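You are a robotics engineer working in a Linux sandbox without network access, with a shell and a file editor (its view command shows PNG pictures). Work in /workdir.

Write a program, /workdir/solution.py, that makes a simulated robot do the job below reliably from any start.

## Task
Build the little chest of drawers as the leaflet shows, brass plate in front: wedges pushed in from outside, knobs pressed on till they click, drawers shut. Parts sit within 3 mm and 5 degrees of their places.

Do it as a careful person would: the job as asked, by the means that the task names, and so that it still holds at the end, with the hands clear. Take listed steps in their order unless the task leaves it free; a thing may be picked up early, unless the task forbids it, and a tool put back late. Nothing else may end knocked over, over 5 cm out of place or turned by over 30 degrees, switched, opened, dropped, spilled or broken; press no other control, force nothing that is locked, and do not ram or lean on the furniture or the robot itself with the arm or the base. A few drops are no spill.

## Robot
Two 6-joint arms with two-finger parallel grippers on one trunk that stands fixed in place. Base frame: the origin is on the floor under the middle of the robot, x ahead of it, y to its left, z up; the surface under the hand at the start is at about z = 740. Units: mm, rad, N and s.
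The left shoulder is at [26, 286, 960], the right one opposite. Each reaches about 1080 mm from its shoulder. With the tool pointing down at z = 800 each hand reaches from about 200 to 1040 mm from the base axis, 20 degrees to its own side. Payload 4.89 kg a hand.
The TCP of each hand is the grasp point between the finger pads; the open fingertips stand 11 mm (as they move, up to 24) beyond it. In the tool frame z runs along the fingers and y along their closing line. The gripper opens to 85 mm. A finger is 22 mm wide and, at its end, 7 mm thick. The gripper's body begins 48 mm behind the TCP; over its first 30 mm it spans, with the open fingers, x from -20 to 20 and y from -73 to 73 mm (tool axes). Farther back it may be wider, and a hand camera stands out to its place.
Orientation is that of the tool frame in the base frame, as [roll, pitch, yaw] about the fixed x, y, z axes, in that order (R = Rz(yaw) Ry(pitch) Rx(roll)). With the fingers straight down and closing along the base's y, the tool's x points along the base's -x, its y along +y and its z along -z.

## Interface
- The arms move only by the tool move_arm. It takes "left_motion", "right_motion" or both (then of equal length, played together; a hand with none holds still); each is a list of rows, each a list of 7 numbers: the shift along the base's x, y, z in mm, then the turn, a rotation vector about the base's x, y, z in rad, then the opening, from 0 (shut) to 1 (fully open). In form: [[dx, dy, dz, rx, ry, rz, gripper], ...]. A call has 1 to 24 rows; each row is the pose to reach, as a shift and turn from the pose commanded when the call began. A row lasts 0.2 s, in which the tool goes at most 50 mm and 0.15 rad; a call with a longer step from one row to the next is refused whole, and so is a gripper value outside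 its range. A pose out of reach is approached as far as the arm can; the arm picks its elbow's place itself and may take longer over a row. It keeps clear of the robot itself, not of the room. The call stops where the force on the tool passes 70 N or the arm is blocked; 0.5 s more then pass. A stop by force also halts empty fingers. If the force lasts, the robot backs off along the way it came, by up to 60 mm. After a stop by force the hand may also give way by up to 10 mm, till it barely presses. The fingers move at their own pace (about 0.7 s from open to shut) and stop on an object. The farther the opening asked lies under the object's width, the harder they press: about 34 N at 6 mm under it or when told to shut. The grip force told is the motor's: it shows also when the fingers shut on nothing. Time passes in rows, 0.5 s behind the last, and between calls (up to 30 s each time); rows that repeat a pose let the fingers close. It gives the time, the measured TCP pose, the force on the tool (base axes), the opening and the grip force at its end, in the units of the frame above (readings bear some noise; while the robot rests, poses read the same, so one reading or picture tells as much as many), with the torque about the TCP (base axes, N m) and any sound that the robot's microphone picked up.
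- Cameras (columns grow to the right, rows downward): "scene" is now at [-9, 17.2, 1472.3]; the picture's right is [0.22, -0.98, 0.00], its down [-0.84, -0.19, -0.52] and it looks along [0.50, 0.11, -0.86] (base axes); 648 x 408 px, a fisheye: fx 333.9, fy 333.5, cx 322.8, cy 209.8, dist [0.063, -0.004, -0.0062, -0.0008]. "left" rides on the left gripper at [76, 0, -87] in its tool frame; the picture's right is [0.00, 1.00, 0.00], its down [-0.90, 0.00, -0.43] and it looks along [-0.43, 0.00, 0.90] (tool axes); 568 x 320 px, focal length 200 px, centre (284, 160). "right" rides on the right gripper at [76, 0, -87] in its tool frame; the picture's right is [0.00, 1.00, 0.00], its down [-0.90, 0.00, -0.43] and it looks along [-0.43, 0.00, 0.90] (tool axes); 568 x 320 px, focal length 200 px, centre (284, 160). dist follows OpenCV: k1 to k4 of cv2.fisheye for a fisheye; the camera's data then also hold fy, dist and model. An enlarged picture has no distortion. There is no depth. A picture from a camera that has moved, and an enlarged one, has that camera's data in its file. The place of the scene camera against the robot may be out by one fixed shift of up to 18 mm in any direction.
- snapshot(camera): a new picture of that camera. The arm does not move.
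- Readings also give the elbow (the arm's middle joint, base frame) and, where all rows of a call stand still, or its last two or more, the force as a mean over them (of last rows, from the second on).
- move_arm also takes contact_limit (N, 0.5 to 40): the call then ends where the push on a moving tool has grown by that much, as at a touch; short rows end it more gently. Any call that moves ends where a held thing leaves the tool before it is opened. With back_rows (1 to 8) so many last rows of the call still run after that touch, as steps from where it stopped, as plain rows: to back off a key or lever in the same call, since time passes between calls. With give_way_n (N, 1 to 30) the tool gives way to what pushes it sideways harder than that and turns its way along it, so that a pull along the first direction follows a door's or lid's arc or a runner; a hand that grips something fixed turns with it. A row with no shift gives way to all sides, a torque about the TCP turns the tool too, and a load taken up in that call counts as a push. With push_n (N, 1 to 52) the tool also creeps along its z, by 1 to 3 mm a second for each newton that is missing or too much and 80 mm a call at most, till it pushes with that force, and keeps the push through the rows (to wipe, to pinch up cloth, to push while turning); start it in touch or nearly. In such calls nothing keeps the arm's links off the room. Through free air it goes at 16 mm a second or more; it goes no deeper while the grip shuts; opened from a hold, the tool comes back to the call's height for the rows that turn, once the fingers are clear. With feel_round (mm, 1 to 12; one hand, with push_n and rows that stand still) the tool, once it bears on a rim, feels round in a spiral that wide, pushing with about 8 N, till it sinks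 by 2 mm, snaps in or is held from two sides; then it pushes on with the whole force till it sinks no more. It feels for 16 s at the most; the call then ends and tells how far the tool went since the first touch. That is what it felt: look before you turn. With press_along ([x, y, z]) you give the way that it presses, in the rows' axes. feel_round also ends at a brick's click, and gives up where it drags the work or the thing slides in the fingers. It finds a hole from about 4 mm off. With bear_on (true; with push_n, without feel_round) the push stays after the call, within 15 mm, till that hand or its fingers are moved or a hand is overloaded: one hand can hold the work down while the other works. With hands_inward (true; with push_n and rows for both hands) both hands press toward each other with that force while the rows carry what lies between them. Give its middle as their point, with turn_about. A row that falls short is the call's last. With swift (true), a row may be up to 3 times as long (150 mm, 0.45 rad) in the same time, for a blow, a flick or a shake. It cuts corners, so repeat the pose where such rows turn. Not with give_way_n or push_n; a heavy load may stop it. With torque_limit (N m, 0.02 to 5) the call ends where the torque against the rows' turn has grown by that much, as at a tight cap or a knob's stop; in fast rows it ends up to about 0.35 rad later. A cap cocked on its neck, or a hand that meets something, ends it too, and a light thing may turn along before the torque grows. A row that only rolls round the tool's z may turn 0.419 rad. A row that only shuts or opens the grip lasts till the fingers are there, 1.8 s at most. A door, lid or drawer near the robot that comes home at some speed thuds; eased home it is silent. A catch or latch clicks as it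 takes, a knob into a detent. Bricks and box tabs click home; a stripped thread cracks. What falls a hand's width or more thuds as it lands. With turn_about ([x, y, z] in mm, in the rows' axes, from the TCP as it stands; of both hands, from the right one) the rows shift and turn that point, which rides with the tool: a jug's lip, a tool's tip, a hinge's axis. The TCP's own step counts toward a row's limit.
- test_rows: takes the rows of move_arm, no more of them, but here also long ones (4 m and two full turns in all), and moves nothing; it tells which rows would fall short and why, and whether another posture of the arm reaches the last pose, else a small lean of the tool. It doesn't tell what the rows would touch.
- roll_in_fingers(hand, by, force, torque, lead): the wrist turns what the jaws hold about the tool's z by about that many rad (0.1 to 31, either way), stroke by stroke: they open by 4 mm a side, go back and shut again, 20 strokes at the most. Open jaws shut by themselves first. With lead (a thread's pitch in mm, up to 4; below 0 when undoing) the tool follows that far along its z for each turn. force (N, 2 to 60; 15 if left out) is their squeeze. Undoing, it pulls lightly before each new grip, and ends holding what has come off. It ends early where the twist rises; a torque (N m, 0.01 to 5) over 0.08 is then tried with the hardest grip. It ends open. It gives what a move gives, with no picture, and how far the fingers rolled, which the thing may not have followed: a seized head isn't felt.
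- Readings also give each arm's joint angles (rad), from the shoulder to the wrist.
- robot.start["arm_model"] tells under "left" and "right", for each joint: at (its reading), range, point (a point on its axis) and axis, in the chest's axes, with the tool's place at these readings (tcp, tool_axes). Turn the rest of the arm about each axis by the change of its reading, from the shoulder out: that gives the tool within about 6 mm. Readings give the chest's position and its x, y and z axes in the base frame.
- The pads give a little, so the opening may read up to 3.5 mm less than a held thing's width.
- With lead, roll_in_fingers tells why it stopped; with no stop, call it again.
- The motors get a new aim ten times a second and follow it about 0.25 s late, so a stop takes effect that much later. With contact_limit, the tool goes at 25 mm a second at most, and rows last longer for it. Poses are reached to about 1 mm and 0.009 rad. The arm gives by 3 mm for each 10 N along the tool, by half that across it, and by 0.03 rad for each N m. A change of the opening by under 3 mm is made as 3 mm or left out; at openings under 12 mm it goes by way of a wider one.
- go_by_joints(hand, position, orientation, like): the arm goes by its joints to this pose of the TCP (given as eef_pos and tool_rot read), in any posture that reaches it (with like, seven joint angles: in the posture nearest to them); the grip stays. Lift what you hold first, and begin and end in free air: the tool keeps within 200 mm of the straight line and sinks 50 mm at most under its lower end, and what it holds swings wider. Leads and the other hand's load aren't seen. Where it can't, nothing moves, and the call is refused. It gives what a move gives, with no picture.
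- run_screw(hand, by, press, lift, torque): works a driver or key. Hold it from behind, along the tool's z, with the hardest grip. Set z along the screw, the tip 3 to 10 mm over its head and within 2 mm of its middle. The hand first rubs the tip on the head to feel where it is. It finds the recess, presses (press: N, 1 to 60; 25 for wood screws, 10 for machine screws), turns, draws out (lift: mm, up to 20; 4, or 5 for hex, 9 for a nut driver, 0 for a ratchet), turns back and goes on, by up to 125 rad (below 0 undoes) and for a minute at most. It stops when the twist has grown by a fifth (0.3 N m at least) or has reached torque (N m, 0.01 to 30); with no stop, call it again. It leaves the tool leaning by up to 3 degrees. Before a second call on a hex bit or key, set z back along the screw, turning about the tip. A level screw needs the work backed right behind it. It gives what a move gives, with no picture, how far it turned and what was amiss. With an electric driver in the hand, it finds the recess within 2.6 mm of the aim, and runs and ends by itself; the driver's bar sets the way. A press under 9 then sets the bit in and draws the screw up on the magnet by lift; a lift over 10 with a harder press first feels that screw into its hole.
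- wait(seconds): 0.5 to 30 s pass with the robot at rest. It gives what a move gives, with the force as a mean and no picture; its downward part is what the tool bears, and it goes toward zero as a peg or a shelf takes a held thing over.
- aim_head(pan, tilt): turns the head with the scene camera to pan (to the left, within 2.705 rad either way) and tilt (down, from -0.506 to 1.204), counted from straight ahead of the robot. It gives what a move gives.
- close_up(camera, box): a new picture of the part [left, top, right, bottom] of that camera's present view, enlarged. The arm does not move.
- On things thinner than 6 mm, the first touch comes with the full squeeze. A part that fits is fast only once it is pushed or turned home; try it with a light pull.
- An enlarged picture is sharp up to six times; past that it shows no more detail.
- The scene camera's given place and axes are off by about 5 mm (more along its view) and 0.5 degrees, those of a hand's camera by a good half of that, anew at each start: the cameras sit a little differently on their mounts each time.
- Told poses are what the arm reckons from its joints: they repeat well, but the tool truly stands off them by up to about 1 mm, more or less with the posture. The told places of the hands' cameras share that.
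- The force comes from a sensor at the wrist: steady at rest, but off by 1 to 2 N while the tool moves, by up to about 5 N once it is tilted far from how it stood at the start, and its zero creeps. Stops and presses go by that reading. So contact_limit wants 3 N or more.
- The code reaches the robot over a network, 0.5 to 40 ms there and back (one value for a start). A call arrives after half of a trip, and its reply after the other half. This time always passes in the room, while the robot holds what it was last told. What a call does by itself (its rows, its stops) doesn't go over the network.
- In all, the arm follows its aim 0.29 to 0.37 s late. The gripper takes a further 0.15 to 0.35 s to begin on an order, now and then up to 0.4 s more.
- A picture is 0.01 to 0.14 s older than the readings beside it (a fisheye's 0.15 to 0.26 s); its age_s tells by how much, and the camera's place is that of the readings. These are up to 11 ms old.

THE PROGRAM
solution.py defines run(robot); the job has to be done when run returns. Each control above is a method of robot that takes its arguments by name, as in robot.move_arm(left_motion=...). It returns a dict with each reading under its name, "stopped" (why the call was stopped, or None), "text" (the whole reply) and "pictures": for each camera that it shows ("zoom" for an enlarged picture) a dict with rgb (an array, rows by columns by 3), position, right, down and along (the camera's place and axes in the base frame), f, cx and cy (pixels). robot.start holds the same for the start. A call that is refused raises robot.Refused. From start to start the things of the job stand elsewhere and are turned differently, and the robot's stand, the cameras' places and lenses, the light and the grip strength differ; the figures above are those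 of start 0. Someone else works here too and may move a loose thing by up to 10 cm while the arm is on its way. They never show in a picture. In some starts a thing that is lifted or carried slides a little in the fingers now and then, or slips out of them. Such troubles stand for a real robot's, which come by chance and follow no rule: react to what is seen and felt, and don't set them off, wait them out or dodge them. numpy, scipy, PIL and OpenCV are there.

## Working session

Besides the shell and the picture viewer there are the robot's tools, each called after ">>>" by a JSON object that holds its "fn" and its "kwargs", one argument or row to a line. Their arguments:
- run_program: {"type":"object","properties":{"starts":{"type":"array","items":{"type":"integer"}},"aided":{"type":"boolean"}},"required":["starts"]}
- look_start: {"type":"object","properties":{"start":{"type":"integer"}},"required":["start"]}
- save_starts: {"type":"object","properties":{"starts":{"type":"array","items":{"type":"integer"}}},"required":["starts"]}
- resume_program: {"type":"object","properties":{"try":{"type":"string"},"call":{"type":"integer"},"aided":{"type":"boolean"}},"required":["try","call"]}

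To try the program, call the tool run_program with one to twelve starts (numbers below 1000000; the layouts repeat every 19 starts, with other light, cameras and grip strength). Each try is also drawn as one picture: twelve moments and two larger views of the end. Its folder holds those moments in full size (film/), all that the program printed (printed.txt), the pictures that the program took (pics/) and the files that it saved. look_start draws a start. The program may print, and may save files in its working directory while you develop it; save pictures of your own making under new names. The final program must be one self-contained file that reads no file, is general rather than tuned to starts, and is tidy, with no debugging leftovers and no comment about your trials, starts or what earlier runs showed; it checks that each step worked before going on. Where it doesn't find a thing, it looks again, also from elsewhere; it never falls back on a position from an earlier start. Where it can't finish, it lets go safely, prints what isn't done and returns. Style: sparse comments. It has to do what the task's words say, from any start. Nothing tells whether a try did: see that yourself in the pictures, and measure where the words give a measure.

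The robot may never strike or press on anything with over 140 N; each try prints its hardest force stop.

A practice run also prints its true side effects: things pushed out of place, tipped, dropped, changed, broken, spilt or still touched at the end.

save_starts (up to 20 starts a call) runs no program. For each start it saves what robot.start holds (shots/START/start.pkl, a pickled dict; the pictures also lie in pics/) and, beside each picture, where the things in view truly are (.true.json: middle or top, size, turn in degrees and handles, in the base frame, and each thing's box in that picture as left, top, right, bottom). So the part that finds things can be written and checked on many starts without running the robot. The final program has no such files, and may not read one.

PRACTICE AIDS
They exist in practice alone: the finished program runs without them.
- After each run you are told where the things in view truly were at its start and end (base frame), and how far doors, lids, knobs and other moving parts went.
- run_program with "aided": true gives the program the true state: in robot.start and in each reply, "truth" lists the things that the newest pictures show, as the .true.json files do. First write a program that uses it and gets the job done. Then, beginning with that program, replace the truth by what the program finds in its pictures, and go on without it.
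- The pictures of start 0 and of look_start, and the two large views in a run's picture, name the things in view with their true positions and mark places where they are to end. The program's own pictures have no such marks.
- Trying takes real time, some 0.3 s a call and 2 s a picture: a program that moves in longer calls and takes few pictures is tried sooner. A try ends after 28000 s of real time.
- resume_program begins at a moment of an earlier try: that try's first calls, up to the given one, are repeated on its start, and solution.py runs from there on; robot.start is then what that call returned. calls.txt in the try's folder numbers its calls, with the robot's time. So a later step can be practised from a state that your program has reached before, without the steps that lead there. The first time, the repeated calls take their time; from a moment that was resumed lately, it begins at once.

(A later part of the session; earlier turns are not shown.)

```bash
cd /workdir && cat src/a_base.py src/b_shapes.py src/c_parts.py
```

```text
"""Builds the little chest of drawers: plinth, sides, partition, back, cover, wedges, shelves, drawers, knobs."""
import collections
import contextlib
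import copy
import functools
import itertools

import cv2
import numpy as np
from scipy import fft
from scipy.optimize import least_squares
from scipy.spatial import ConvexHull
from scipy.spatial.distance import cdist
from scipy.spatial.transform import Rotation

X, Y, Z = np.eye(3)
TABLE = 740.0
rad = np.radians


class Failed(Exception):
    """A step that did not work."""


# ---------------------------------------------------------------- poses (4 x 4, mm)

def shift(x=0.0, y=0.0, z=0.0):
    pose = np.eye(4)
    pose[:3, 3] = x, y, z
    return pose


def turn(axis, degrees):
    pose = np.eye(4)
    pose[:3, :3] = Rotation.from_rotvec(np.asarray(axis, float) * rad(degrees)).as_matrix()
    return pose


def inv(pose):
    back = np.eye(4)
    back[:3, :3] = pose[:3, :3].T
    back[:3, 3] = -pose[:3, :3].T @ pose[:3, 3]
    return back


def place(pose, points):
    return np.asarray(points, float) @ pose[:3, :3].T + pose[:3, 3]


def moved(pose, step):
    """The pose after a shift and a turn about its own origin, both in base axes."""
    new = pose.copy()
    new[:3, :3] = Rotation.from_rotvec(step[3:]).as_matrix() @ pose[:3, :3]
    new[:3, 3] += step[:3]
    return new


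def step_between(a, b):
    return np.r_[b[:3, 3] - a[:3, 3], Rotation.from_matrix(b[:3, :3] @ a[:3, :3].T).as_rotvec()]


def gap_between(a, b):
    """Distance in mm and angle in degrees."""
    step = step_between(a, b)
    return np.linalg.norm(step[:3]), np.degrees(np.linalg.norm(step[3:]))


def raised(pose, height):
    return shift(z=height) @ pose


def heading_of(vector):
    return np.degrees(np.arctan2(vector[1], vector[0]))


def wrapped(degrees, period=360.0):
    return (degrees + period / 2) % period - period / 2


def unit(vectors):
    return vectors / np.maximum(np.linalg.norm(vectors, axis=-1, keepdims=True), 1e-9)


def pointing(heading=0.0, tilt=0.0):
    """Tool turn: fingers down, leaning by tilt towards the heading, the camera behind them."""
    return turn(Z, heading) @ turn(Y, 180 - tilt)


# ---------------------------------------------------------------- shapes

def box(x, y, z):
    return np.array(list(itertools.product(x, y, z)), float)


def both(half):
    return -half, half


def hull(*corners):
    return np.vstack(corners)


def ring(radius, z, count=16):
    angles = np.arange(count) * 2 * np.pi / count
    return np.c_[radius * np.cos(angles), radius * np.sin(angles), np.full(count, z)]


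def cut(size, *holes):
    """A box less some boxes, as a list of boxes."""
    pieces = [np.array(size, float)]
    for hole in np.array(holes, float):
        kept = []
        for piece in pieces:
            if (hole[:, 0] >= piece[:, 1]).any() or (hole[:, 1] <= piece[:, 0]).any():
                kept.append(piece)
                continue
            for axis, end in itertools.product((2, 1, 0), (0, 1)):
                if piece[axis, 0] < hole[axis, end] < piece[axis, 1]:
                    slab = piece.copy()
                    slab[axis, 1 - end] = piece[axis, end] = hole[axis, end]
                    kept.append(slab)
        pieces = kept
    return [box(*piece) for piece in pieces]


class Body:
    """A union of convex solids."""

    def __init__(self, solids):
        self._measure(solids)
        planes = [np.unique(ConvexHull(solid).equations.round(6), axis=0) for solid in solids]
        most = max(map(len, planes))
        self.planes = np.array([p[np.arange(most) % len(p)] for p in planes])
        self.pieces = [(own, solid.min(0)[:, None], solid.max(0)[:, None]) for own, solid in zip(planes, solids)]

    def _measure(self, solids):
        self.solids = solids
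        self.corners = np.vstack(solids)
        self.middle = (self.corners.min(0) + self.corners.max(0)) / 2
        self.radius = np.linalg.norm(self.corners - self.middle, axis=1).max()

    def depth(self, points):
        """How far inside the points lie; below zero they are at least that far outside."""
        return -(self.planes[..., :3] @ points.T + self.planes[..., 3:]).max(1).min(0)

    def gap_to(self, points, enough):
        """How near the points (one a column) come, told up to the gap that is enough."""
        for planes, low, high in self.pieces:
            near = points[:, ((points > low - enough) & (points < high + enough)).all(0)]
            if near.size:
                enough = min(enough, (planes[:, :3] @ near + planes[:, 3:]).max(0).min())
            if enough < 0:
                break
        return enough

    def hides(self, points, eye, margin=-0.005):
        """Which of the points the body, grown by the margin, hides from the eye."""
        hidden = np.linalg.norm(np.cross(unit(points - eye), self.middle - eye), axis=1) < self.radius + 2 * abs(margin)
        start = self.planes[..., :3] @ points[hidden].T + self.planes[..., 3:] - margin
        rate = self.planes[..., :3] @ (eye - points[hidden]).T
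        rate[np.abs(rate) < 1e-9] = 1e-9
        crossing = -start / rate
        enter = np.where(rate < 0, crossing, 0).max(1)
        leave = np.where(rate > 0, crossing, 1).min(1)
        hidden[hidden] = (np.maximum(enter, 0) < np.minimum(leave, 1)).any(0)
        return hidden


class Shape(Body):
    """A body with points sampled along its edges and over its faces."""

    def __init__(self, solids, spacing=2.0):
        super().__init__(solids)
        hulls = [ConvexHull(solid) for solid in solids]
        self._sample_edges(hulls, spacing)
        self._sample_faces(hulls, 2.5 * spacing)
        self.cloud = np.vstack([self.points[::2], self.skin])

    def _sample_edges(self, hulls, spacing):
        found = []
        for h in hulls:
            for face, others in enumerate(h.neighbors):
                for other in others[others > face]:
                    n1, n2 = h.equations[[face, other], :3]
                    if n1 @ n2 < 0.9999:
                        a, b = h.points[np.intersect1d(h.simplices[face], h.simplices[other])]
                        count = max(1, round(1.4 * (np.linalg.norm(b - a) / spacing) ** 0.8))
                        found += [(a + (b - a) * (i + 0.5) / count, unit(b - a), n1, n2) for i in range(count)]
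        points, along, n1, n2 = np.array(found).transpose(1, 0, 2)
        angles = (np.arange(24) + 0.5) * np.pi / 12
        around = np.cos(angles)[:, None, None] * n1 + np.sin(angles)[:, None, None] * np.cross(along, n1)
        filled = np.mean([self.depth(points + 0.05 * side + 0.01 * along) > -1e-4 for side in around], axis=0)
        keep = np.flatnonzero((np.abs(filled - 0.5) > 0.02) & (filled < 0.98))
        keep = keep[np.unique(points[keep].round(1), axis=0, return_index=True)[1]]
        self.points, self.along, self.n1, self.n2 = points[keep], along[keep], n1[keep], n2[keep]
        self.soft = np.abs(filled[keep] - 0.5) < 0.1

    def _sample_faces(self, hulls, spacing):
        triangles = np.vstack([h.points[h.simplices] for h in hulls])
        normals = np.vstack([h.equations[:, :3] for h in hulls])
        areas = np.linalg.norm(np.cross(*(triangles[:, 1:] - triangles[:, :1]).transpose(1, 0, 2)), axis=1) / 2
        random = np.random.default_rng(0)
        chosen = random.choice(len(areas), int(areas.sum() / spacing ** 2) + 20, p=areas / areas.sum())
        points = np.einsum('nk,nkd->nd', random.dirichlet(np.ones(3), len(chosen)), triangles[chosen])
        self.skin = points[self.depth(points + 0.1 * normals[chosen]) < 0]


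class Group(Body):
    """Several shapes at fixed poses to each other."""

    def __init__(self, members):
        self._measure([place(pose, solid) for shape, pose in members for solid in shape.solids])
        self.members = [(shape, inv(pose)) for shape, pose in members]
        for name in ('points', 'skin', 'cloud'):
            setattr(self, name, np.vstack([place(pose, getattr(shape, name)) for shape, pose in members]))
        for name in ('along', 'n1', 'n2'):
            setattr(self, name, np.vstack([getattr(shape, name) @ pose[:3, :3].T for shape, pose in members]))
        self.soft = np.concatenate([shape.soft for shape, _ in members])
        self.cloud = self.cloud[np.unique(self.cloud // 3, axis=0, return_index=True)[1]]

    def hides(self, points, eye, margin=-0.005):
        hidden = np.zeros(len(points), bool)
        for shape, back in self.members:
            hidden[~hidden] = shape.hides(place(back, points[~hidden]), place(back, eye), margin)
        return hidden

# ---------------------------------------------------------------- the parts
# Axes as in the finished chest: x to the right, y to the back, z up, from the middle of the plinth's top.

HEIGHT = 82.0
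SHOULDER = 1.0
SHELF_LEVEL = 37.45
SHELF_GROOVE = (both(50), (SHELF_LEVEL, SHELF_LEVEL + 8.7))
BACK_GROOVE = (35.0, 41.7)
KNOB_HOLE = shift(0, -40, 18.3) @ turn(X, 90)


def tenon(half):
    return hull(box(both(6), both(half), (-11.8, SHOULDER)), box(both(4.8), both(half - 1.2), (-13,)))


def side_solids(inward):
    groove = sorted((2.5 * inward, 7 * inward))
    return (cut((both(6), both(46), (SHOULDER, HEIGHT)), (groove, *SHELF_GROOVE), (groove, BACK_GROOVE, (-1, 90)))
            + cut((both(6), both(18), (HEIGHT, 112)), (both(7), both(4.3), (94.1, 103.1)))
            + [hull(box(both(6), both(18), (112,)), box(both(4), both(16), (115,))), tenon(25)])


SOLIDS = {
    'plinth': cut((both(92), both(56), (-18, 0)),
                  ((-70.3, -57.7), both(25.3), (-15, 1)), ((57.7, 70.3), both(25.3), (-15, 1)),
                  (both(6.3), (-26.3, 14.3), (-15, 1)), (both(62), BACK_GROOVE, (-4, 1))),
    'left side': side_solids(1),
    'right side': side_solids(-1),
    'partition': cut((both(6), both(40), (SHOULDER, HEIGHT)),
                     ((2.5, 7), *SHELF_GROOVE), ((-7, -2.5), *SHELF_GROOVE)) + [tenon(20)],
    'back': [hull(box(both(61), both(3), (-2.8, 81)), box(both(59.8), both(1.8), (-4,)))],
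    'cover': cut((both(96), both(56), (0, 12)),
                 ((-70.4, -57.6), both(18.4), (-1, 13)), ((57.6, 70.4), both(18.4), (-1, 13)))
    + [hull(box(both(26), both(8), (12, 29.4)), box(both(20), both(8), (34,)))],
    'wedge': [box((-21.9, -8.1), both(6.9), (0, 13.9)),
              hull(box((-8.1,), both(4), (0, 8.55)), box((17.6,), both(4), (0, 6.75)), box((22,), both(2.6), (1.1, 5.5)))],
    'shelf': [hull(box(both(29.15), both(38.7), (0, 8)), box(both(27.9), both(40), (1.25, 6.75)))],
    'drawer': cut((both(25.45), (-40, 38), (0, 35.9)), (both(21.5), (-28, 35.2), (4.2, 40)))
    + [hull(box(both(25.45), (38,), (0, 35.9)), box(both(24.4), (40,), (1, 34.9))),
       place(KNOB_HOLE, hull(ring(3.3, -1), ring(3.3, 0.1)))],
    'knob': [hull(ring(2, -8), ring(3, -6), ring(3, 0)), hull(ring(5.5, 0), ring(4.5, 5.5)),
             hull(ring(4.5, 5.5), ring(7.5, 8.6), ring(7.5, 16.5), ring(5, 18))],
    'rack': cut((both(85), (-50, 100), (-22, 0)),
                ((-66.7, -53.3), both(25.7), (-14, 1)), ((53.3, 66.7), both(25.7), (-14, 1)),
                (both(6.7), both(20.7), (-14, 1)), (both(62.5), (78.3, 85.7), (-16, 1))),
    'knob block': [box(both(34), both(34), (-18, 0))],
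    'leaflet': [hull(box(both(210), (0, 3), (0,)), box(both(210), (139, 142), (265,))), box(both(210), (1, 193), (0, 2))],
}
SPACING = {'wedge': 0.8, 'knob': 0.7, 'drawer': 1.5, 'leaflet': 6.0}
SHAPES = {kind: Shape(solids, SPACING.get(kind, 2.0)) for kind, solids in SOLIDS.items()}
SHAPES['knob'].soft |= SHAPES['knob'].points[:, 2] < 16  # its lower ridges show only as outline
HOLE_RIM = Shape([hull(ring(3.3, -0.1, 24), ring(3.3, 0, 24))], 0.7)

# Where each part belongs, in the order of the leaflet, and the way along which it goes in.
PLACES = [
    ('left side', shift(-64), -Z), ('right side', shift(64), -Z), ('partition', shift(y=-6), -Z),
    ('back', shift(y=38.35), -Z), ('cover', shift(z=HEIGHT), -Z),
    ('wedge', shift(-62.2, 0, HEIGHT + 12), X), ('wedge', shift(62.2, 0, HEIGHT + 12) @ turn(Z, 180), -X),
    *(('shelf', shift(x, -6, SHELF_LEVEL), Y) for x in both(32)),
    *(('drawer', shift(x, -5, z), Y) for z in (SHELF_LEVEL + 8, 0) for x in both(32)),
    *(('knob', shift(x, -5, z) @ KNOB_HOLE, Y) for z in (0, SHELF_LEVEL + 8) for x in both(32)),
]
IN_RACK = {'left side': shift(-60), 'right side': shift(60), 'partition': shift(), 'back': shift(0, 82, -12)}
IN_BLOCK = [shift(x, y) for x in both(19) for y in both(19)]
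SEATS = {'rack': list(IN_RACK.items()), 'knob block': [('knob', seat) for seat in IN_BLOCK]}
PERIOD = {'cover': 180, 'shelf': 180, 'knob block': 90}
COLOUR = {'plinth': 'dark', 'cover': 'dark', 'knob': 'dark', 'left side': 'red', 'right side': 'red', 'partition': 'red',
          'shelf': 'red', 'back': 'pale', 'wedge': 'pale', 'drawer': 'pale', 'rack': 'blond', 'knob block': 'blond',
          'leaflet': 'white'}

# The turns in which a part may lie on the table, the usual one first.
LEVEL, ON_FACES = np.eye(4), [turn(Y, 90), turn(Y, -90)]
RESTS = {
    'left side': ON_FACES, 'right side': ON_FACES, 'partition': ON_FACES[:1], 'back': [turn(X, 90)],
    'wedge': [LEVEL, turn(X, 90), turn(X, -90), turn(X, 180), turn(Y, -90)],
    'drawer': [LEVEL, *ON_FACES, turn(X, 90), turn(X, -90), turn(X, 180)],
    'knob': [turn(X, 90), turn(X, 77), turn(X, 180)],
}


def resting(shape, rest, level=TABLE):
    """The shape turned so, lying at that level with its middle over the origin."""
    middle = place(rest, shape.middle)
    return shift(-middle[0], -middle[1], level - place(rest, shape.corners)[:, 2].min()) @ rest
```

```bash
cd /workdir && cat src/d_vision.py
```

```text
# ---------------------------------------------------------------- seeing

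class View:
    """An undistorted picture and the pose of its camera (x right, y down, z along)."""

    def __init__(self, picture, correction=np.eye(4)):
        self.rgb = np.asarray(picture['rgb'])
        self.f, self.centre = picture['f'], np.array([picture['cx'], picture['cy']])
        self.size = np.array(self.rgb.shape[1::-1])
        self.told = camera_pose(picture)
        self.pose = self.told @ correction
        self.tone = cv2.GaussianBlur(self.rgb.astype(np.float32), (0, 0), 0.7)
        self.blockers = []

    @property
    def eye(self):
        return self.pose[:3, 3]

    def project(self, points):
        local = (points - self.eye) @ self.pose[:3, :3]
        return self.centre + self.f * local[..., :2] / np.maximum(local[..., 2:], 1.0)

    def rays(self, pixels):
        flat = (np.asarray(pixels, float) - self.centre) / self.f
        return np.concatenate([flat, np.ones_like(flat[..., :1])], -1) @ self.pose[:3, :3].T

    def on_plane(self, pixels, height):
        rays = self.rays(pixels)
        return self.eye + rays * (height - self.eye[2]) / np.minimum(rays[..., 2:], -1e-3)

    def pixel_size(self, point):
        return max((point - self.eye) @ self.pose[:3, 2], 30.0) / self.f

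    def shows(self, points, others=(), border=3):
        pixels = self.project(points)
        seen = ((pixels > border) & (pixels < self.size - border)).all(1)
        for shape, pose, margin in [(*other, -0.005) for other in others] + self.blockers:
            if seen.any():
                back = inv(pose)
                seen[seen] = ~shape.hides(place(back, points[seen]), place(back, self.eye), margin)
        return seen

    def sample(self, image, pixels):
        where = (pixels - 0.5).astype(np.float32)
        return cv2.remap(image, where[..., 0], where[..., 1], cv2.INTER_LINEAR, borderMode=cv2.BORDER_REPLICATE)


def camera_pose(picture):
    pose = shift(*picture['position'])
    pose[:3, :3] = Rotation.from_matrix(np.array([picture[k] for k in ('right', 'down', 'along')]).T).as_matrix()
    return pose


def visible_edges(view, shape, pose, others=()):
    """Edge points in sight: their pixels, their normals in the picture, and how a step of the pose shifts them."""
    eye = place(inv(pose), view.eye)
    sight = unit(eye - shape.points)
    outline = (sight * shape.n1).sum(1) * (sight * shape.n2).sum(1) < 0
    keep = np.flatnonzero((outline | ~shape.soft) & (np.abs((sight * shape.along).sum(1)) < 0.97))
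    keep = keep[view.shows(place(pose, shape.points[keep]), [(shape, pose), *others])]
    points = place(pose, shape.points[keep])
    pixels = view.project(points)
    along = unit(view.project(points + 0.1 * shape.along[keep] @ pose[:3, :3].T) - pixels)
    normals, local = along[:, ::-1] * [1, -1], (points - view.eye) @ view.pose[:3, :3]
    slope = (np.c_[normals, -(normals * local[:, :2]).sum(1) / local[:, 2]] * view.f / local[:, 2:]) @ view.pose[:3, :3].T
    return pixels, normals, np.c_[slope, np.cross(points - pose[:3, 3], slope)]


def edge_slopes(view, shape, pose, others):
    """How the edge points that the view would show shift with the shape's pose, turns counted at its radius."""
    return visible_edges(view, shape, pose, others)[2] / np.repeat([1, shape.radius], 3)


def doubt_left(slopes):
    return np.trace(np.linalg.inv(slopes.T @ slopes + 0.1 * np.eye(6)))


class EdgeScan:
    """Contrast across a shape's edges in one view."""
    STEP = 0.5

    def __init__(self, view, shape, pose, others, spread):
        pixels, normals, self.jacobian = visible_edges(view, shape, pose, others)
        self.count = len(pixels)
        if not self.count:
            return
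        self.reach = int(np.clip(np.linalg.norm(self.jacobian @ spread, axis=1).max() + 4, 5, 70) / self.STEP)
        self.offsets = np.arange(-self.reach, self.reach + 1) * self.STEP
        lines = pixels[:, None] + normals[:, None] * (np.arange(-self.reach - 2, self.reach + 3) * self.STEP)[:, None]
        aside = normals[:, None, ::-1] * [1, -1]
        tones = np.mean([view.sample(view.tone, lines + k * aside) for k in (-2, -1, 0, 1, 2)], axis=0)
        rise = tones[:, 4:] - tones[:, :-4]
        self.contrast = np.linalg.norm(rise, axis=2)
        relative = ((rise / (tones[:, :-4] + rise / 2 + 25)) ** 2).sum(2)
        self.strength = relative / (relative + 0.12 ** 2)

    def score(self, steps, blur):
        """Summed edge strength after each of the steps."""
        stride = 1 + self.count // 200
        merit = cv2.GaussianBlur(self.strength[::stride], (0, 1), max(blur / self.STEP, 0.5))
        columns = (steps @ self.jacobian[::stride].T / self.STEP + self.reach).astype(np.float32)
        rows = np.broadcast_to(np.arange(len(merit), dtype=np.float32), columns.shape)
        return stride * cv2.remap(merit, columns, rows, cv2.INTER_NEAREST, borderMode=cv2.BORDER_REPLICATE).sum(1)

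    def nearest(self, step, width):
        """For each point the offset and weight of the edge that best explains it after the step."""
        left, mid, right = self.contrast[:, :-2], self.contrast[:, 1:-1], self.contrast[:, 2:]
        peak = (mid > left) & (mid >= right)
        offsets = self.offsets[1:-1] + self.STEP * 0.5 * (right - left) / np.maximum(2 * mid - left - right, 1e-6) * peak
        miss = offsets - (self.jacobian @ step)[:, None]
        weight = peak * self.strength[:, 1:-1] * np.exp(-0.5 * (miss / width) ** 2)
        best = np.arange(self.count), weight.argmax(1)
        return offsets[best], weight[best]


def leeway(shifts, turns, frame=np.eye(4), lever=np.zeros(3)):
    """Columns: how far a pose at the lever's end may be off along (mm) and about (degrees) the frame's axes."""
    axes = frame[:3, :3]
    return np.block([[axes * shifts, np.cross((axes * rad(turns)).T, lever).T], [np.zeros((3, 3)), axes * rad(turns)]])


CLOSE = leeway((2.5, 2.5, 2.5), (1, 1, 1))


class Fit:
    """The pose, near a guess, at which a shape's edges lie on those in the views."""

    def __init__(self, views, shape, guess, spread, others=(), search=True):
        self.pose, self.match, self.count, self.information = guess, 0.0, 0, np.zeros((6, 6))
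        used = np.zeros(6)
        for stage in range(0 if search else 1, 3):
            scans = [EdgeScan(view, shape, self.pose, others, spread * (stage == 0)) for view in views]
            scans = [scan for scan in scans if scan.count]
            self.count = sum(scan.count for scan in scans)
            if self.count < 8:
                self.match = 0.0
                return
            change = self._search(scans, spread) if stage == 0 else np.zeros(6)
            change = self._settle(scans, spread, used, change, (1.5, 1.0, 0.7)[stage])
            used += change
            self.pose = moved(self.pose, spread @ change)
        self.match = np.concatenate([scan.nearest(spread @ change, 1.0)[1] for scan in scans]).mean()

    @staticmethod
    def _search(scans, spread):
        random = np.random.default_rng(0)
        swing = np.median(np.concatenate([np.linalg.norm(scan.jacobian @ spread, axis=1) for scan in scans]))
        best = np.zeros((1, 6))
        for scale, count in ((1.0, 4000), (0.3, 2000), (0.12, 1000), (0.05, 600)):
            tries = best[random.integers(len(best), size=count)] + scale * random.uniform(-1, 1, (count, 6))
            tries = np.vstack([best, np.clip(tries, -1.1, 1.1)])
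            scores = sum(scan.score(tries @ spread.T, max(0.12 * scale * swing, 0.5)) for scan in scans)
            best = tries[np.argsort(-scores * (1 - 0.01 * (tries ** 2).sum(1)))[:12]]
        return best[0]

    def _settle(self, scans, spread, used, change, width):
        jacobian = np.vstack([scan.jacobian for scan in scans])
        slopes = jacobian @ spread
        for _ in range(4):
            offsets, weights = map(np.concatenate, zip(*(scan.nearest(spread @ change, width) for scan in scans)))
            weights = weights * 0.5
            change = np.linalg.solve(slopes.T @ (slopes * weights[:, None]) + 4 * np.eye(6),
                                     slopes.T @ (weights * offsets) - 4 * used)
        self.information = jacobian.T @ (jacobian * weights[:, None])
        return change


def calibrated(sightings, doubt, height):
    """The camera's offset from its told pose that makes several fits of one resting part agree.

    Returns that offset, the part's pose and the worst disagreement left. Sightings are (view, fit) pairs."""
    start = flattened(sightings[0][1].pose)
    start[2, 3] = sightings[0][1].pose[2, 3]

    def misses(change):
        offset, pose = moved(np.eye(4), change[:6]), moved(start, np.r_[change[6:9], 0, 0, change[9]])
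        rows = [change[:6] / doubt, [(pose[2, 3] - height) / 0.3]]
        for view, fit in sightings:
            expected = view.pose @ inv(view.told @ offset) @ pose
            noise = np.linalg.inv(fit.information + 1e-3 * np.eye(6)) + np.diag([0.2] * 3 + [0.001] * 3) ** 2
            rows.append(np.linalg.solve(np.linalg.cholesky(noise), step_between(fit.pose, expected)))
        return np.concatenate(rows)

    change = least_squares(misses, np.zeros(10), x_scale=[1, 1, 1, 0.003, 0.003, 0.003, 1, 1, 1, 0.01]).x
    return moved(np.eye(4), change[:6]), moved(start, np.r_[change[6:9], 0, 0, change[9]]), np.abs(misses(change)).max()


def reconciled(views, fits, guesses, spreads):
    """Poses of a part and of the chest that best explain their fits, keyed like these by (view, thing).

    All that view 1 shows may be off by one small step. The chest counts less, since its parts have play."""
    links, discord = {}, leeway((1.5, 1.5, 1.5), (0.4, 0.4, 0.4))
    for view, thing in itertools.product((0, 1), repeat=2):
        lever = np.eye(6)
        lever[:3, 3:] = np.cross(guesses[thing][:3, 3] - guesses[0][:3, 3], np.eye(3))
        own = [spread * (i == thing) for i, spread in enumerate(spreads)]
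        links[view, thing] = np.hstack(own + [view * lever @ discord])
    normal, pull = 4 * np.eye(18), np.zeros(18)
    for (view, thing), fit in fits.items():
        weight = links[view, thing].T @ fit.information * views[view].pixel_size(guesses[0][:3, 3]) ** 2 * (4.0, 1.5)[thing]
        normal += weight @ links[view, thing]
        pull += weight @ step_between(guesses[thing], fit.pose)
    change = np.linalg.solve(normal, pull)
    return {key: moved(guesses[key[1]], link @ change) for key, link in links.items()}


def flattened(pose):
    return shift(*pose[:3, 3]) @ turn(Z, heading_of(pose[:3, 0]))


def stitched(pictures, f=900.0):
    """One picture from several enlargements of the same camera's view."""
    spans = [(np.array([(0, 0), p['rgb'].shape[1::-1]]) - (p['cx'], p['cy'])) * f / p['f'] for p in pictures]
    low, high = np.min(spans, axis=(0, 1)), np.max(spans, axis=(0, 1))
    width, height = (high - low).astype(int)
    total, weight = np.zeros((height, width, 3), np.float32), np.full((height, width, 1), 1e-6, np.float32)
    for picture, span in zip(pictures, spans):
        scale = f / picture['f']
        warp = np.c_[np.eye(2) * scale, span[0] - low + (scale - 1) / 2]
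        rows, columns = (np.minimum(np.arange(n), np.arange(n)[::-1]) for n in picture['rgb'].shape[:2])
        fade = cv2.warpAffine(np.minimum.outer(rows, columns).astype(np.float32), warp, (width, height))[..., None]
        total += fade * cv2.warpAffine(picture['rgb'], warp, (width, height), borderMode=cv2.BORDER_REPLICATE)
        weight += fade
    return {**pictures[0], 'rgb': (total / weight).astype(np.uint8), 'f': f, 'cx': -low[0], 'cy': -low[1]}
```

```bash
cd /workdir && cat src/e_find.py
```

```text
# ---------------------------------------------------------------- finding

# Per colour: middle and spread of log(red/green), log(blue/green) against the table's, and the range of brightness.
TINTS = {'green': ((0.0, 0.0), (0.08, 0.12), (-1.2, 0.6)), 'dark': ((0.49, -0.08), (0.1, 0.12), (-1.5, -0.05)),
         'red': ((0.7, -0.26), (0.1, 0.14), (-1.4, 0.5)), 'pale': ((0.28, -0.05), (0.09, 0.12), (-0.6, 1.2)),
         'blond': ((0.35, -0.16), (0.08, 0.1), (-0.7, 0.8)), 'white': ((0.24, 0.06), (0.12, 0.14), (-0.3, 1.5)),
         'black': ((0.3, 0.0), (0.3, 0.3), (-9.0, -1.0))}
WOOD = ('dark', 'red', 'pale', 'blond')


def tint_of(rgb):
    red, green, blue = np.log(cv2.GaussianBlur(rgb.astype(np.float32), (0, 0), 1.0) + 6).transpose(2, 0, 1)
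    return np.dstack([red - green, blue - green, green])


def table_tint(rgb):
    tints = tint_of(rgb)[::3, ::3].reshape(-1, 3)
    tints = tints[(tints[:, 1] < 0.1) & (tints[:, 2] > 3)]
    return np.median(tints[tints[:, 0] < np.percentile(tints[:, 0], 3) + 0.08], axis=0)


class Colours(dict):
    """For each colour, how well each pixel of a view has it."""

    def __init__(self, view, reference):
        super().__init__()
        self.tints = tint_of(view.rgb) - reference.astype(np.float32)

    def __missing__(self, name):
        if isinstance(name, tuple):
            self[name] = np.max([self[one] for one in name], axis=0)
        else:
            middle, spread, (least, most) = TINTS[name]
            off = (((self.tints[..., :2] - np.float32(middle)) / np.float32(spread)) ** 2).sum(2)
            self[name] = 1 / (1 + (off / 2.5) ** 2) * ((self.tints[..., 2] > least) & (self.tints[..., 2] < most))
        return self[name]


def outline(view, shape, pose, size, origin=(0, 0), scale=1.0):
    mask = np.zeros(size, np.uint8)
    for solid in shape.solids:
        corners = ((view.project(place(pose, solid)) - origin) * scale - 0.5).clip(-5000, 5000)
        cv2.fillConvexPoly(mask, cv2.convexHull(np.rint(corners * 16).astype(np.int32)), 1, shift=4)
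    return mask


def patches(view, mask, shape, rests, period):
    """Poses at which the shape's outline fits a patch of the mask, with their scores, best first."""
    rows, columns = np.nonzero(mask[::3, ::3] > 0.5)
    found = []
    for rest in rests:
        height = place(rest, shape.middle)[2]
        spots = view.on_plane(np.c_[columns, rows] * 3.0, height)
        cells, counts = np.unique(np.round(spots[:, :2] / (1.2 * shape.radius)), axis=0, return_counts=True)
        for cell, count in sorted(zip(cells, counts), key=lambda pair: -pair[1])[:70]:
            spot = np.r_[cell * 1.2 * shape.radius, height]
            scale = min(20 * view.pixel_size(spot) / shape.radius, 1.5)
            if count * (3 * scale) ** 2 < 25 or np.hypot(*spot[:2]) > 1300:
                continue
            centre = view.project(spot)
            warp = np.c_[np.eye(2) * 2 * scale, 96 - (centre - 0.5) * 2 * scale - 0.5]
            patch = cv2.resize(cv2.warpAffine(mask, warp, (192, 192)), (96, 96), interpolation=cv2.INTER_AREA)
            spectrum, best = fft.rfft2(patch), []
            for heading in range(0, period, 12):
                pose = shift(*spot[:2]) @ turn(Z, heading) @ rest
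                inside = outline(view, shape, pose, (60, 60), centre - 30 / scale, scale).astype(np.float32)
                around = cv2.dilate(inside, np.ones((5, 5))) - inside
                stencil = inside / max(inside.sum(), 1) - 0.7 * around / max(around.sum(), 1)
                _, score, _, at = cv2.minMaxLoc(fft.irfft2(spectrum * fft.rfft2(stencil, (96, 96)).conj())[:37, :37])
                best.append((score, shift(*(view.on_plane(centre + (np.array(at) - 18) / scale, height) - spot)) @ pose))
            found += [one for i, one in enumerate(best) if best[i - 1][0] <= one[0] > best[(i + 1) % len(best)][0]]
    distinct = []
    for score, pose in sorted(found, key=lambda one: -one[0])[:80]:
        gaps = (gap_between(pose, other) for _, other in distinct)
        if score > 0.3 and not any(distance < 0.3 * shape.radius and angle < 20 for distance, angle in gaps):
            distinct.append((score, pose))
    return distinct


class Table:
    """The table top as a rectangle; its frame has x along the front edge and y away from the robot."""

    def __init__(self, view):
        mask = cv2.morphologyEx((view.colours['green'] > 0.5).astype(np.uint8), cv2.MORPH_OPEN, np.ones((7, 7)))
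        edges = cv2.findContours(mask, cv2.RETR_EXTERNAL, cv2.CHAIN_APPROX_SIMPLE)[0]
        edge = np.vstack([one for one in edges if cv2.contourArea(one) > 0.03 * mask.sum()])
        corners = view.on_plane(cv2.convexHull(edge)[:, 0], TABLE)
        heading = cv2.minAreaRect(corners[:, :2].astype(np.float32))[2]
        self.pose = shift(z=TABLE) @ turn(Z, wrapped(heading + 112, 90) - 112)
        local = place(inv(self.pose), corners)[:, :2]
        self.low, self.high = local.min(0), local.max(0)

    def margin(self, points):
        """How far inside the table's edges the points lie."""
        local = place(inv(self.pose), points)[..., :2]
        return np.minimum(local - self.low, self.high - local).min(-1)

    def in_view(self, view):
        corners = place(self.pose, box(*np.c_[self.low, self.high], (0,)))
        steps = np.linspace(0, 1, 60)[:, None, None, None]
        points = (corners * steps + corners[:, None] * (1 - steps)).reshape(-1, 3)
        points = points[(points - view.eye) @ view.pose[:3, 2] > 30]
        mask = np.zeros(view.size[::-1], np.uint8)
        if len(points):
            cv2.fillConvexPoly(mask, cv2.convexHull(view.project(points).astype(np.int32)), 1)
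        return mask


class Thing:
    """Its pixel tells where the head saw it. It is sure once a hand has seen it there, and stays once moved aside."""

    def __init__(self, kind, pose, shape=None):
        self.kind, self.pose, self.shape = kind, pose, shape or SHAPES[kind]
        self.pixel, self.sure, self.stays = None, False, False

    @property
    def middle(self):
        return place(self.pose, self.shape.middle)

    @property
    def spins(self):
        """Whether it looks the same however it is turned about the vertical."""
        return self.kind == 'knob' and abs(self.pose[2, 2]) > 0.9

    def rockings(self):
        """Its pose, or two look-alike ones in which a wedge or a knob may lie there, the likelier one first."""
        if self.kind == 'wedge' and self.pose[2, 2] < 0.9:
            return [shift(*self.middle[:2]) @ resting(self.shape, turn(Z, heading_of(self.pose[:3, 0]))), self.pose]
        if self.kind != 'knob' or self.spins:
            return [self.pose]
        axis, pitch = unit(np.cross(self.pose[:3, 2], Z)), np.degrees(np.arcsin(self.pose[2, 2]))
        lowest = place(self.pose, self.shape.corners)[:, 2].min()
        level = lowest if lowest > TABLE + 10 else TABLE
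        return [shift(*self.middle[:2]) @ resting(self.shape, turn(axis, angle) @ self.pose, level)
                for angle in sorted((-pitch, 13 - pitch), key=abs)]


class Scene:
    """What is known of the table and the things on it."""

    def __init__(self, table=None):
        self.table, self.things = table, []
        self.wanted = collections.Counter(['leaflet', 'plinth', 'rack', 'knob block'] + [kind for kind, _, _ in PLACES])
        self.built, self.mirages, self.snags = [(SHAPES['plinth'], LEVEL)], [], []
        self.chest_shape = SHAPES['plinth']

    def all(self, kind):
        return [thing for thing in self.things if thing.kind == kind]

    def missing(self, kind):
        return self.wanted[kind] - len(self.all(kind))

    def besides(self, *things):
        return [(thing.shape, thing.pose) for thing in self.things if thing not in things]

    def add(self, thing):
        self.things.append(thing)
        self.wanted[thing.kind] += 1

    def remove(self, thing):
        self.things.remove(thing)
        self.wanted[thing.kind] -= 1

    def seats(self, kind):
        return [holder.pose @ seat for holder in self.things for rider, seat in SEATS.get(holder.kind, []) if rider == kind]

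    def in_seat(self, kind, pose):
        return any(gap_between(seat, pose)[0] < 10 for seat in self.seats(kind))

    def riders(self, thing):
        """The parts that stand in the thing, if it is the rack or the block."""
        return [part for kind, seat in SEATS.get(thing.kind, []) for part in self.all(kind)
                if gap_between(part.pose, thing.pose @ seat)[0] < 10]

    def move(self, thing, pose):
        for part in self.riders(thing):
            part.pose = pose @ inv(thing.pose) @ part.pose
        thing.pose = pose

    def build_in(self, thing, slot):
        self.remove(thing)
        self.built.append((thing.shape, slot))
        self.chest_shape = self.all('plinth')[0].shape = Group(self.built)

    def in_sight(self, view, thing):
        points = place(thing.pose, thing.shape.skin[::1 + len(thing.shape.skin) // 100])
        return view.shows(points, self.besides(thing)).mean()

    def sureness(self, view, thing, fit, others=None):
        """Edge match times the share of the thing's face that has its colour."""
        kind, shape = thing.kind, thing.shape
        points = place(fit.pose, shape.skin[::1 + len(shape.skin) // 300])
        points = points[view.shows(points, self.besides(thing) if others is None else others)]
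        if len(points) < 5:
            return 0.0
        colour = ('dark', 'black') if kind == 'knob' else COLOUR[kind] if shape is SHAPES[kind] else WOOD
        own, green = (view.sample(view.colours[name], view.project(points)[None]).mean() for name in (colour, 'green'))
        return fit.match * min(1.0, own / 0.5) * min(1.0, 1.1 - green) ** 3

    def likely(self, view, thing, ground):
        """Whether the thing would lie on the table, amid the view's ground, and not where it was twice sought in vain."""
        grain = view.pixel_size(thing.middle)
        if not view.shows(thing.middle[None], border=min(thing.shape.radius, 25) / grain).all():
            return False
        inside, width = outline(view, thing.shape, thing.pose, ground.shape), int(np.clip(5 / grain, 3, 15))
        outer, inner = (cv2.dilate(inside, np.ones((k * width + 1,) * 2, np.uint8)) for k in (4, 2))
        around = outer > inner
        in_vain = sum(other.kind == thing.kind and np.linalg.norm(other.middle - thing.middle) < 15
                      and other.pose[2, :3] @ thing.pose[2, :3] > 0.99 for other in self.mirages)
        return self.table.margin(thing.middle) > 10 and ground[around].sum() > 0.55 * around.sum() and in_vain < 2

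    def search(self, view, kind, shape=None, count=1, rests=None, rise=2.0, upon=None):
        """Up to so many poses of the kind, on the table or upon a thing, where nothing known explains the view."""
        shape = shape or (self.chest_shape if kind == 'plinth' else SHAPES[kind])
        mask = view.colours[COLOUR[kind] if shape is SHAPES[kind] else WOOD].copy()
        known = np.zeros(mask.shape, bool)
        for other, pose in self.besides(upon):
            known |= cv2.dilate(outline(view, other, pose, mask.shape), np.ones((3, 3))) > 0
        top = outline(view, upon.shape, upon.pose, mask.shape) if upon else np.zeros_like(known)
        mask[known | ((cv2.dilate(top, np.ones((25, 25))) if upon else self.table.in_view(view)) == 0)] = 0.3
        rests = [resting(shape, rest, upon.pose[2, 3] if upon else TABLE) for rest in rests or RESTS.get(kind, [LEVEL])]
        spots = patches(view, mask, shape, rests, PERIOD.get(kind, 360))
        ground = known | (top > 0) | (view.colours['green'] > 0.2)
        spots = [one for one in spots if self.likely(view, Thing(kind, one[1], shape), ground)]
        slack, fits = 3 + 0.08 * shape.radius, []
        for score, pose in spots[:4 + 3 * count]:
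            if score > 0.7 * spots[min(2 * count, len(spots)) - 1][0]:
                fit = Fit([view], shape, pose, leeway((slack, slack, rise), (0, 0, 10)), self.besides())
                fits.append((self.sureness(view, Thing(kind, pose, shape), fit), score, fit.pose))
        found = []
        for sureness, score, pose in sorted(fits, key=lambda one: -one[0] * one[1] ** 0.5):
            if sureness > 0.45 and all(np.linalg.norm(place(pose, shape.middle) - place(other, shape.middle))
                                       > 0.8 * shape.radius for other in found):
                found.append(pose)
        return [self.way_round(view, shape, pose) for pose in found[:count]]

    def way_round(self, view, shape, pose):
        """The pose or its half turn, whichever has more edges borne out: a side's grooves show on one face only."""
        fits = [Fit([view], shape, pose @ turn(Z, angle), leeway((2, 2, 1), (0, 0, 2)), self.besides(), search=False)
                for angle in (0, 180)]
        return max(fits, key=lambda fit: fit.count * (fit.match - 0.4)).pose

    def find_leaflet(self, view):
        """Its foot is a straight white edge along the table, with green in front and at both ends."""
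        xs, ys = (np.arange(low, high, 5.0) for low, high in zip(self.table.low, self.table.high))
        ground = place(self.table.pose, np.stack(np.broadcast_arrays(xs, ys[:, None], 0), -1))
        lead = view.sample(view.colours['white'] - view.colours['green'], view.project(ground))
        across, deep = np.meshgrid(*[np.arange(-50, 51) * 5.0] * 2)
        best = -np.inf, None
        for angle in range(-30, 31, 2):
            x, y = place(turn(Z, -angle), np.stack([across, deep, 0 * deep], -1)).transpose(2, 0, 1)[:2]
            inside = (np.abs(x) < 210) & (y > 0) & (y < 25)
            around = (np.abs(x) < 240) & (np.abs(y) < 25) & ~inside
            scores = cv2.filter2D(lead, -1, inside / inside.sum() - around / around.sum(), borderType=cv2.BORDER_CONSTANT)
            _, score, _, (column, row) = cv2.minMaxLoc(scores)
            best = max(best, (score, self.table.pose @ shift(xs[column], ys[row]) @ turn(Z, angle)), key=lambda one: one[0])
        if best[0] > 0.9:
            fit = Fit([view], SHAPES['leaflet'], best[1], leeway((25, 8, 2), (0, 0, 2)))
            self.things.append(Thing('leaflet', fit.pose))

    def refit(self, view, thing, slack):
        """The thing's pose in the view, if it is within the slack of where it was."""
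        spread = leeway((slack, slack, 1), (0, 0, 0 if thing.spins else slack))
        fit = Fit([view], thing.shape, thing.pose, spread, self.besides(thing))
        return fit.pose if self.sureness(view, thing, fit) > 0.45 else None

    def pinpoint(self, views, thing, others, slips, spread):
        """The thing's fits in those of the views that show it, round the pose that all of them bear out best."""
        def merit(k, fit):
            return self.sureness(views[k], thing, fit, others) * (fit.count >= 25)

        guesses = [thing.pose]
        for k in views:
            fits = [Fit([views[k]], thing.shape, slip @ thing.pose, spread, others) for slip in (LEVEL, *slips)]
            guesses.append(max(fits, key=functools.partial(merit, k)).pose)
        trials = [{k: Fit([views[k]], thing.shape, guess, CLOSE, others) for k in views} for guess in guesses]
        note('   fit', thing.kind, *[np.array([merit(*one) for one in fits.items()]) for fits in trials])
        best = max(trials, key=lambda fits: sum(itertools.starmap(merit, fits.items())))
        return {k: fit for k, fit in best.items() if merit(k, fit) > 0.45}

    def touch_up(self, view, centre):
        """Takes the poses of a thing's neighbours from a close view."""
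        for thing in self.things:
            if thing is not centre and thing.kind != 'leaflet' and not thing.sure and self.in_sight(view, thing) > 0.6:
                pose = self.refit(view, thing, 5)
                if pose is not None:
                    thing.pose, thing.sure = pose, True

    def review(self, view):
        """Forgets the things that the view should show and does not."""
        for thing in list(self.things):
            if thing.kind != 'leaflet' and self.in_sight(view, thing) > 0.4:
                pose = self.refit(view, thing, 7)
                if pose is None or np.any(np.array(gap_between(pose, thing.pose)) > (6, 4)):
                    self.things.remove(thing)
                if pose is not None and thing not in self.things:
                    self.things.append(Thing(thing.kind, pose, thing.shape))

    def discover(self, view, close=False):
        """Looks for all that is missing. Only a close view can tell which way up a small part lies."""
        if self.missing('leaflet'):
            self.find_leaflet(view)
        for kind in ('plinth', 'cover', 'rack', 'knob block', 'drawer', 'shelf', *IN_RACK, 'wedge', 'knob'):
            if kind == 'rack' and self.missing(kind):
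                parts = [part for part in IN_RACK if self.missing(part)]
                group = Group([(SHAPES[kind], LEVEL)] + [(SHAPES[part], IN_RACK[part]) for part in parts])
                for pose in self.search(view, kind, group):
                    self.things += [Thing(kind, pose)] + [Thing(part, pose @ IN_RACK[part]) for part in parts]
                continue
            for seat in self.seats(kind):
                vacant = all(gap_between(seat, known.pose)[0] > 10 for known in self.all(kind))
                if self.missing(kind) > 0 and vacant and self.refit(view, Thing(kind, seat), 3) is not None:
                    self.things.append(Thing(kind, seat))
            rests = RESTS.get(kind, [LEVEL])
            tops = [holder for holder in self.things if holder.kind in SEATS and SHAPES[kind].radius < holder.shape.radius]
            for some, upon in [(rests, top) for top in (None, *tops)] if close else ((rests[:1], None), (rests[1:], None)):
                if some and self.missing(kind) > 0:
                    poses = self.search(view, kind, count=self.missing(kind), rests=some, upon=upon)
                    self.things += [Thing(kind, pose) for pose in poses]
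        for chest in self.all('plinth'):
            chest.shape = self.chest_shape

    def clutter(self, view):
        """Points of the table that are neither bare nor hidden by a known thing."""
        known = view.colours['green'] > 0.3
        for shape, pose in self.besides():
            known |= outline(view, shape, pose, known.shape) > 0
        rows, columns = np.nonzero(cv2.erode(self.table.in_view(view) * ~known, np.ones((25, 25)))[::12, ::12])
        return view.on_plane(np.c_[columns, rows] * 12.0, TABLE)
```

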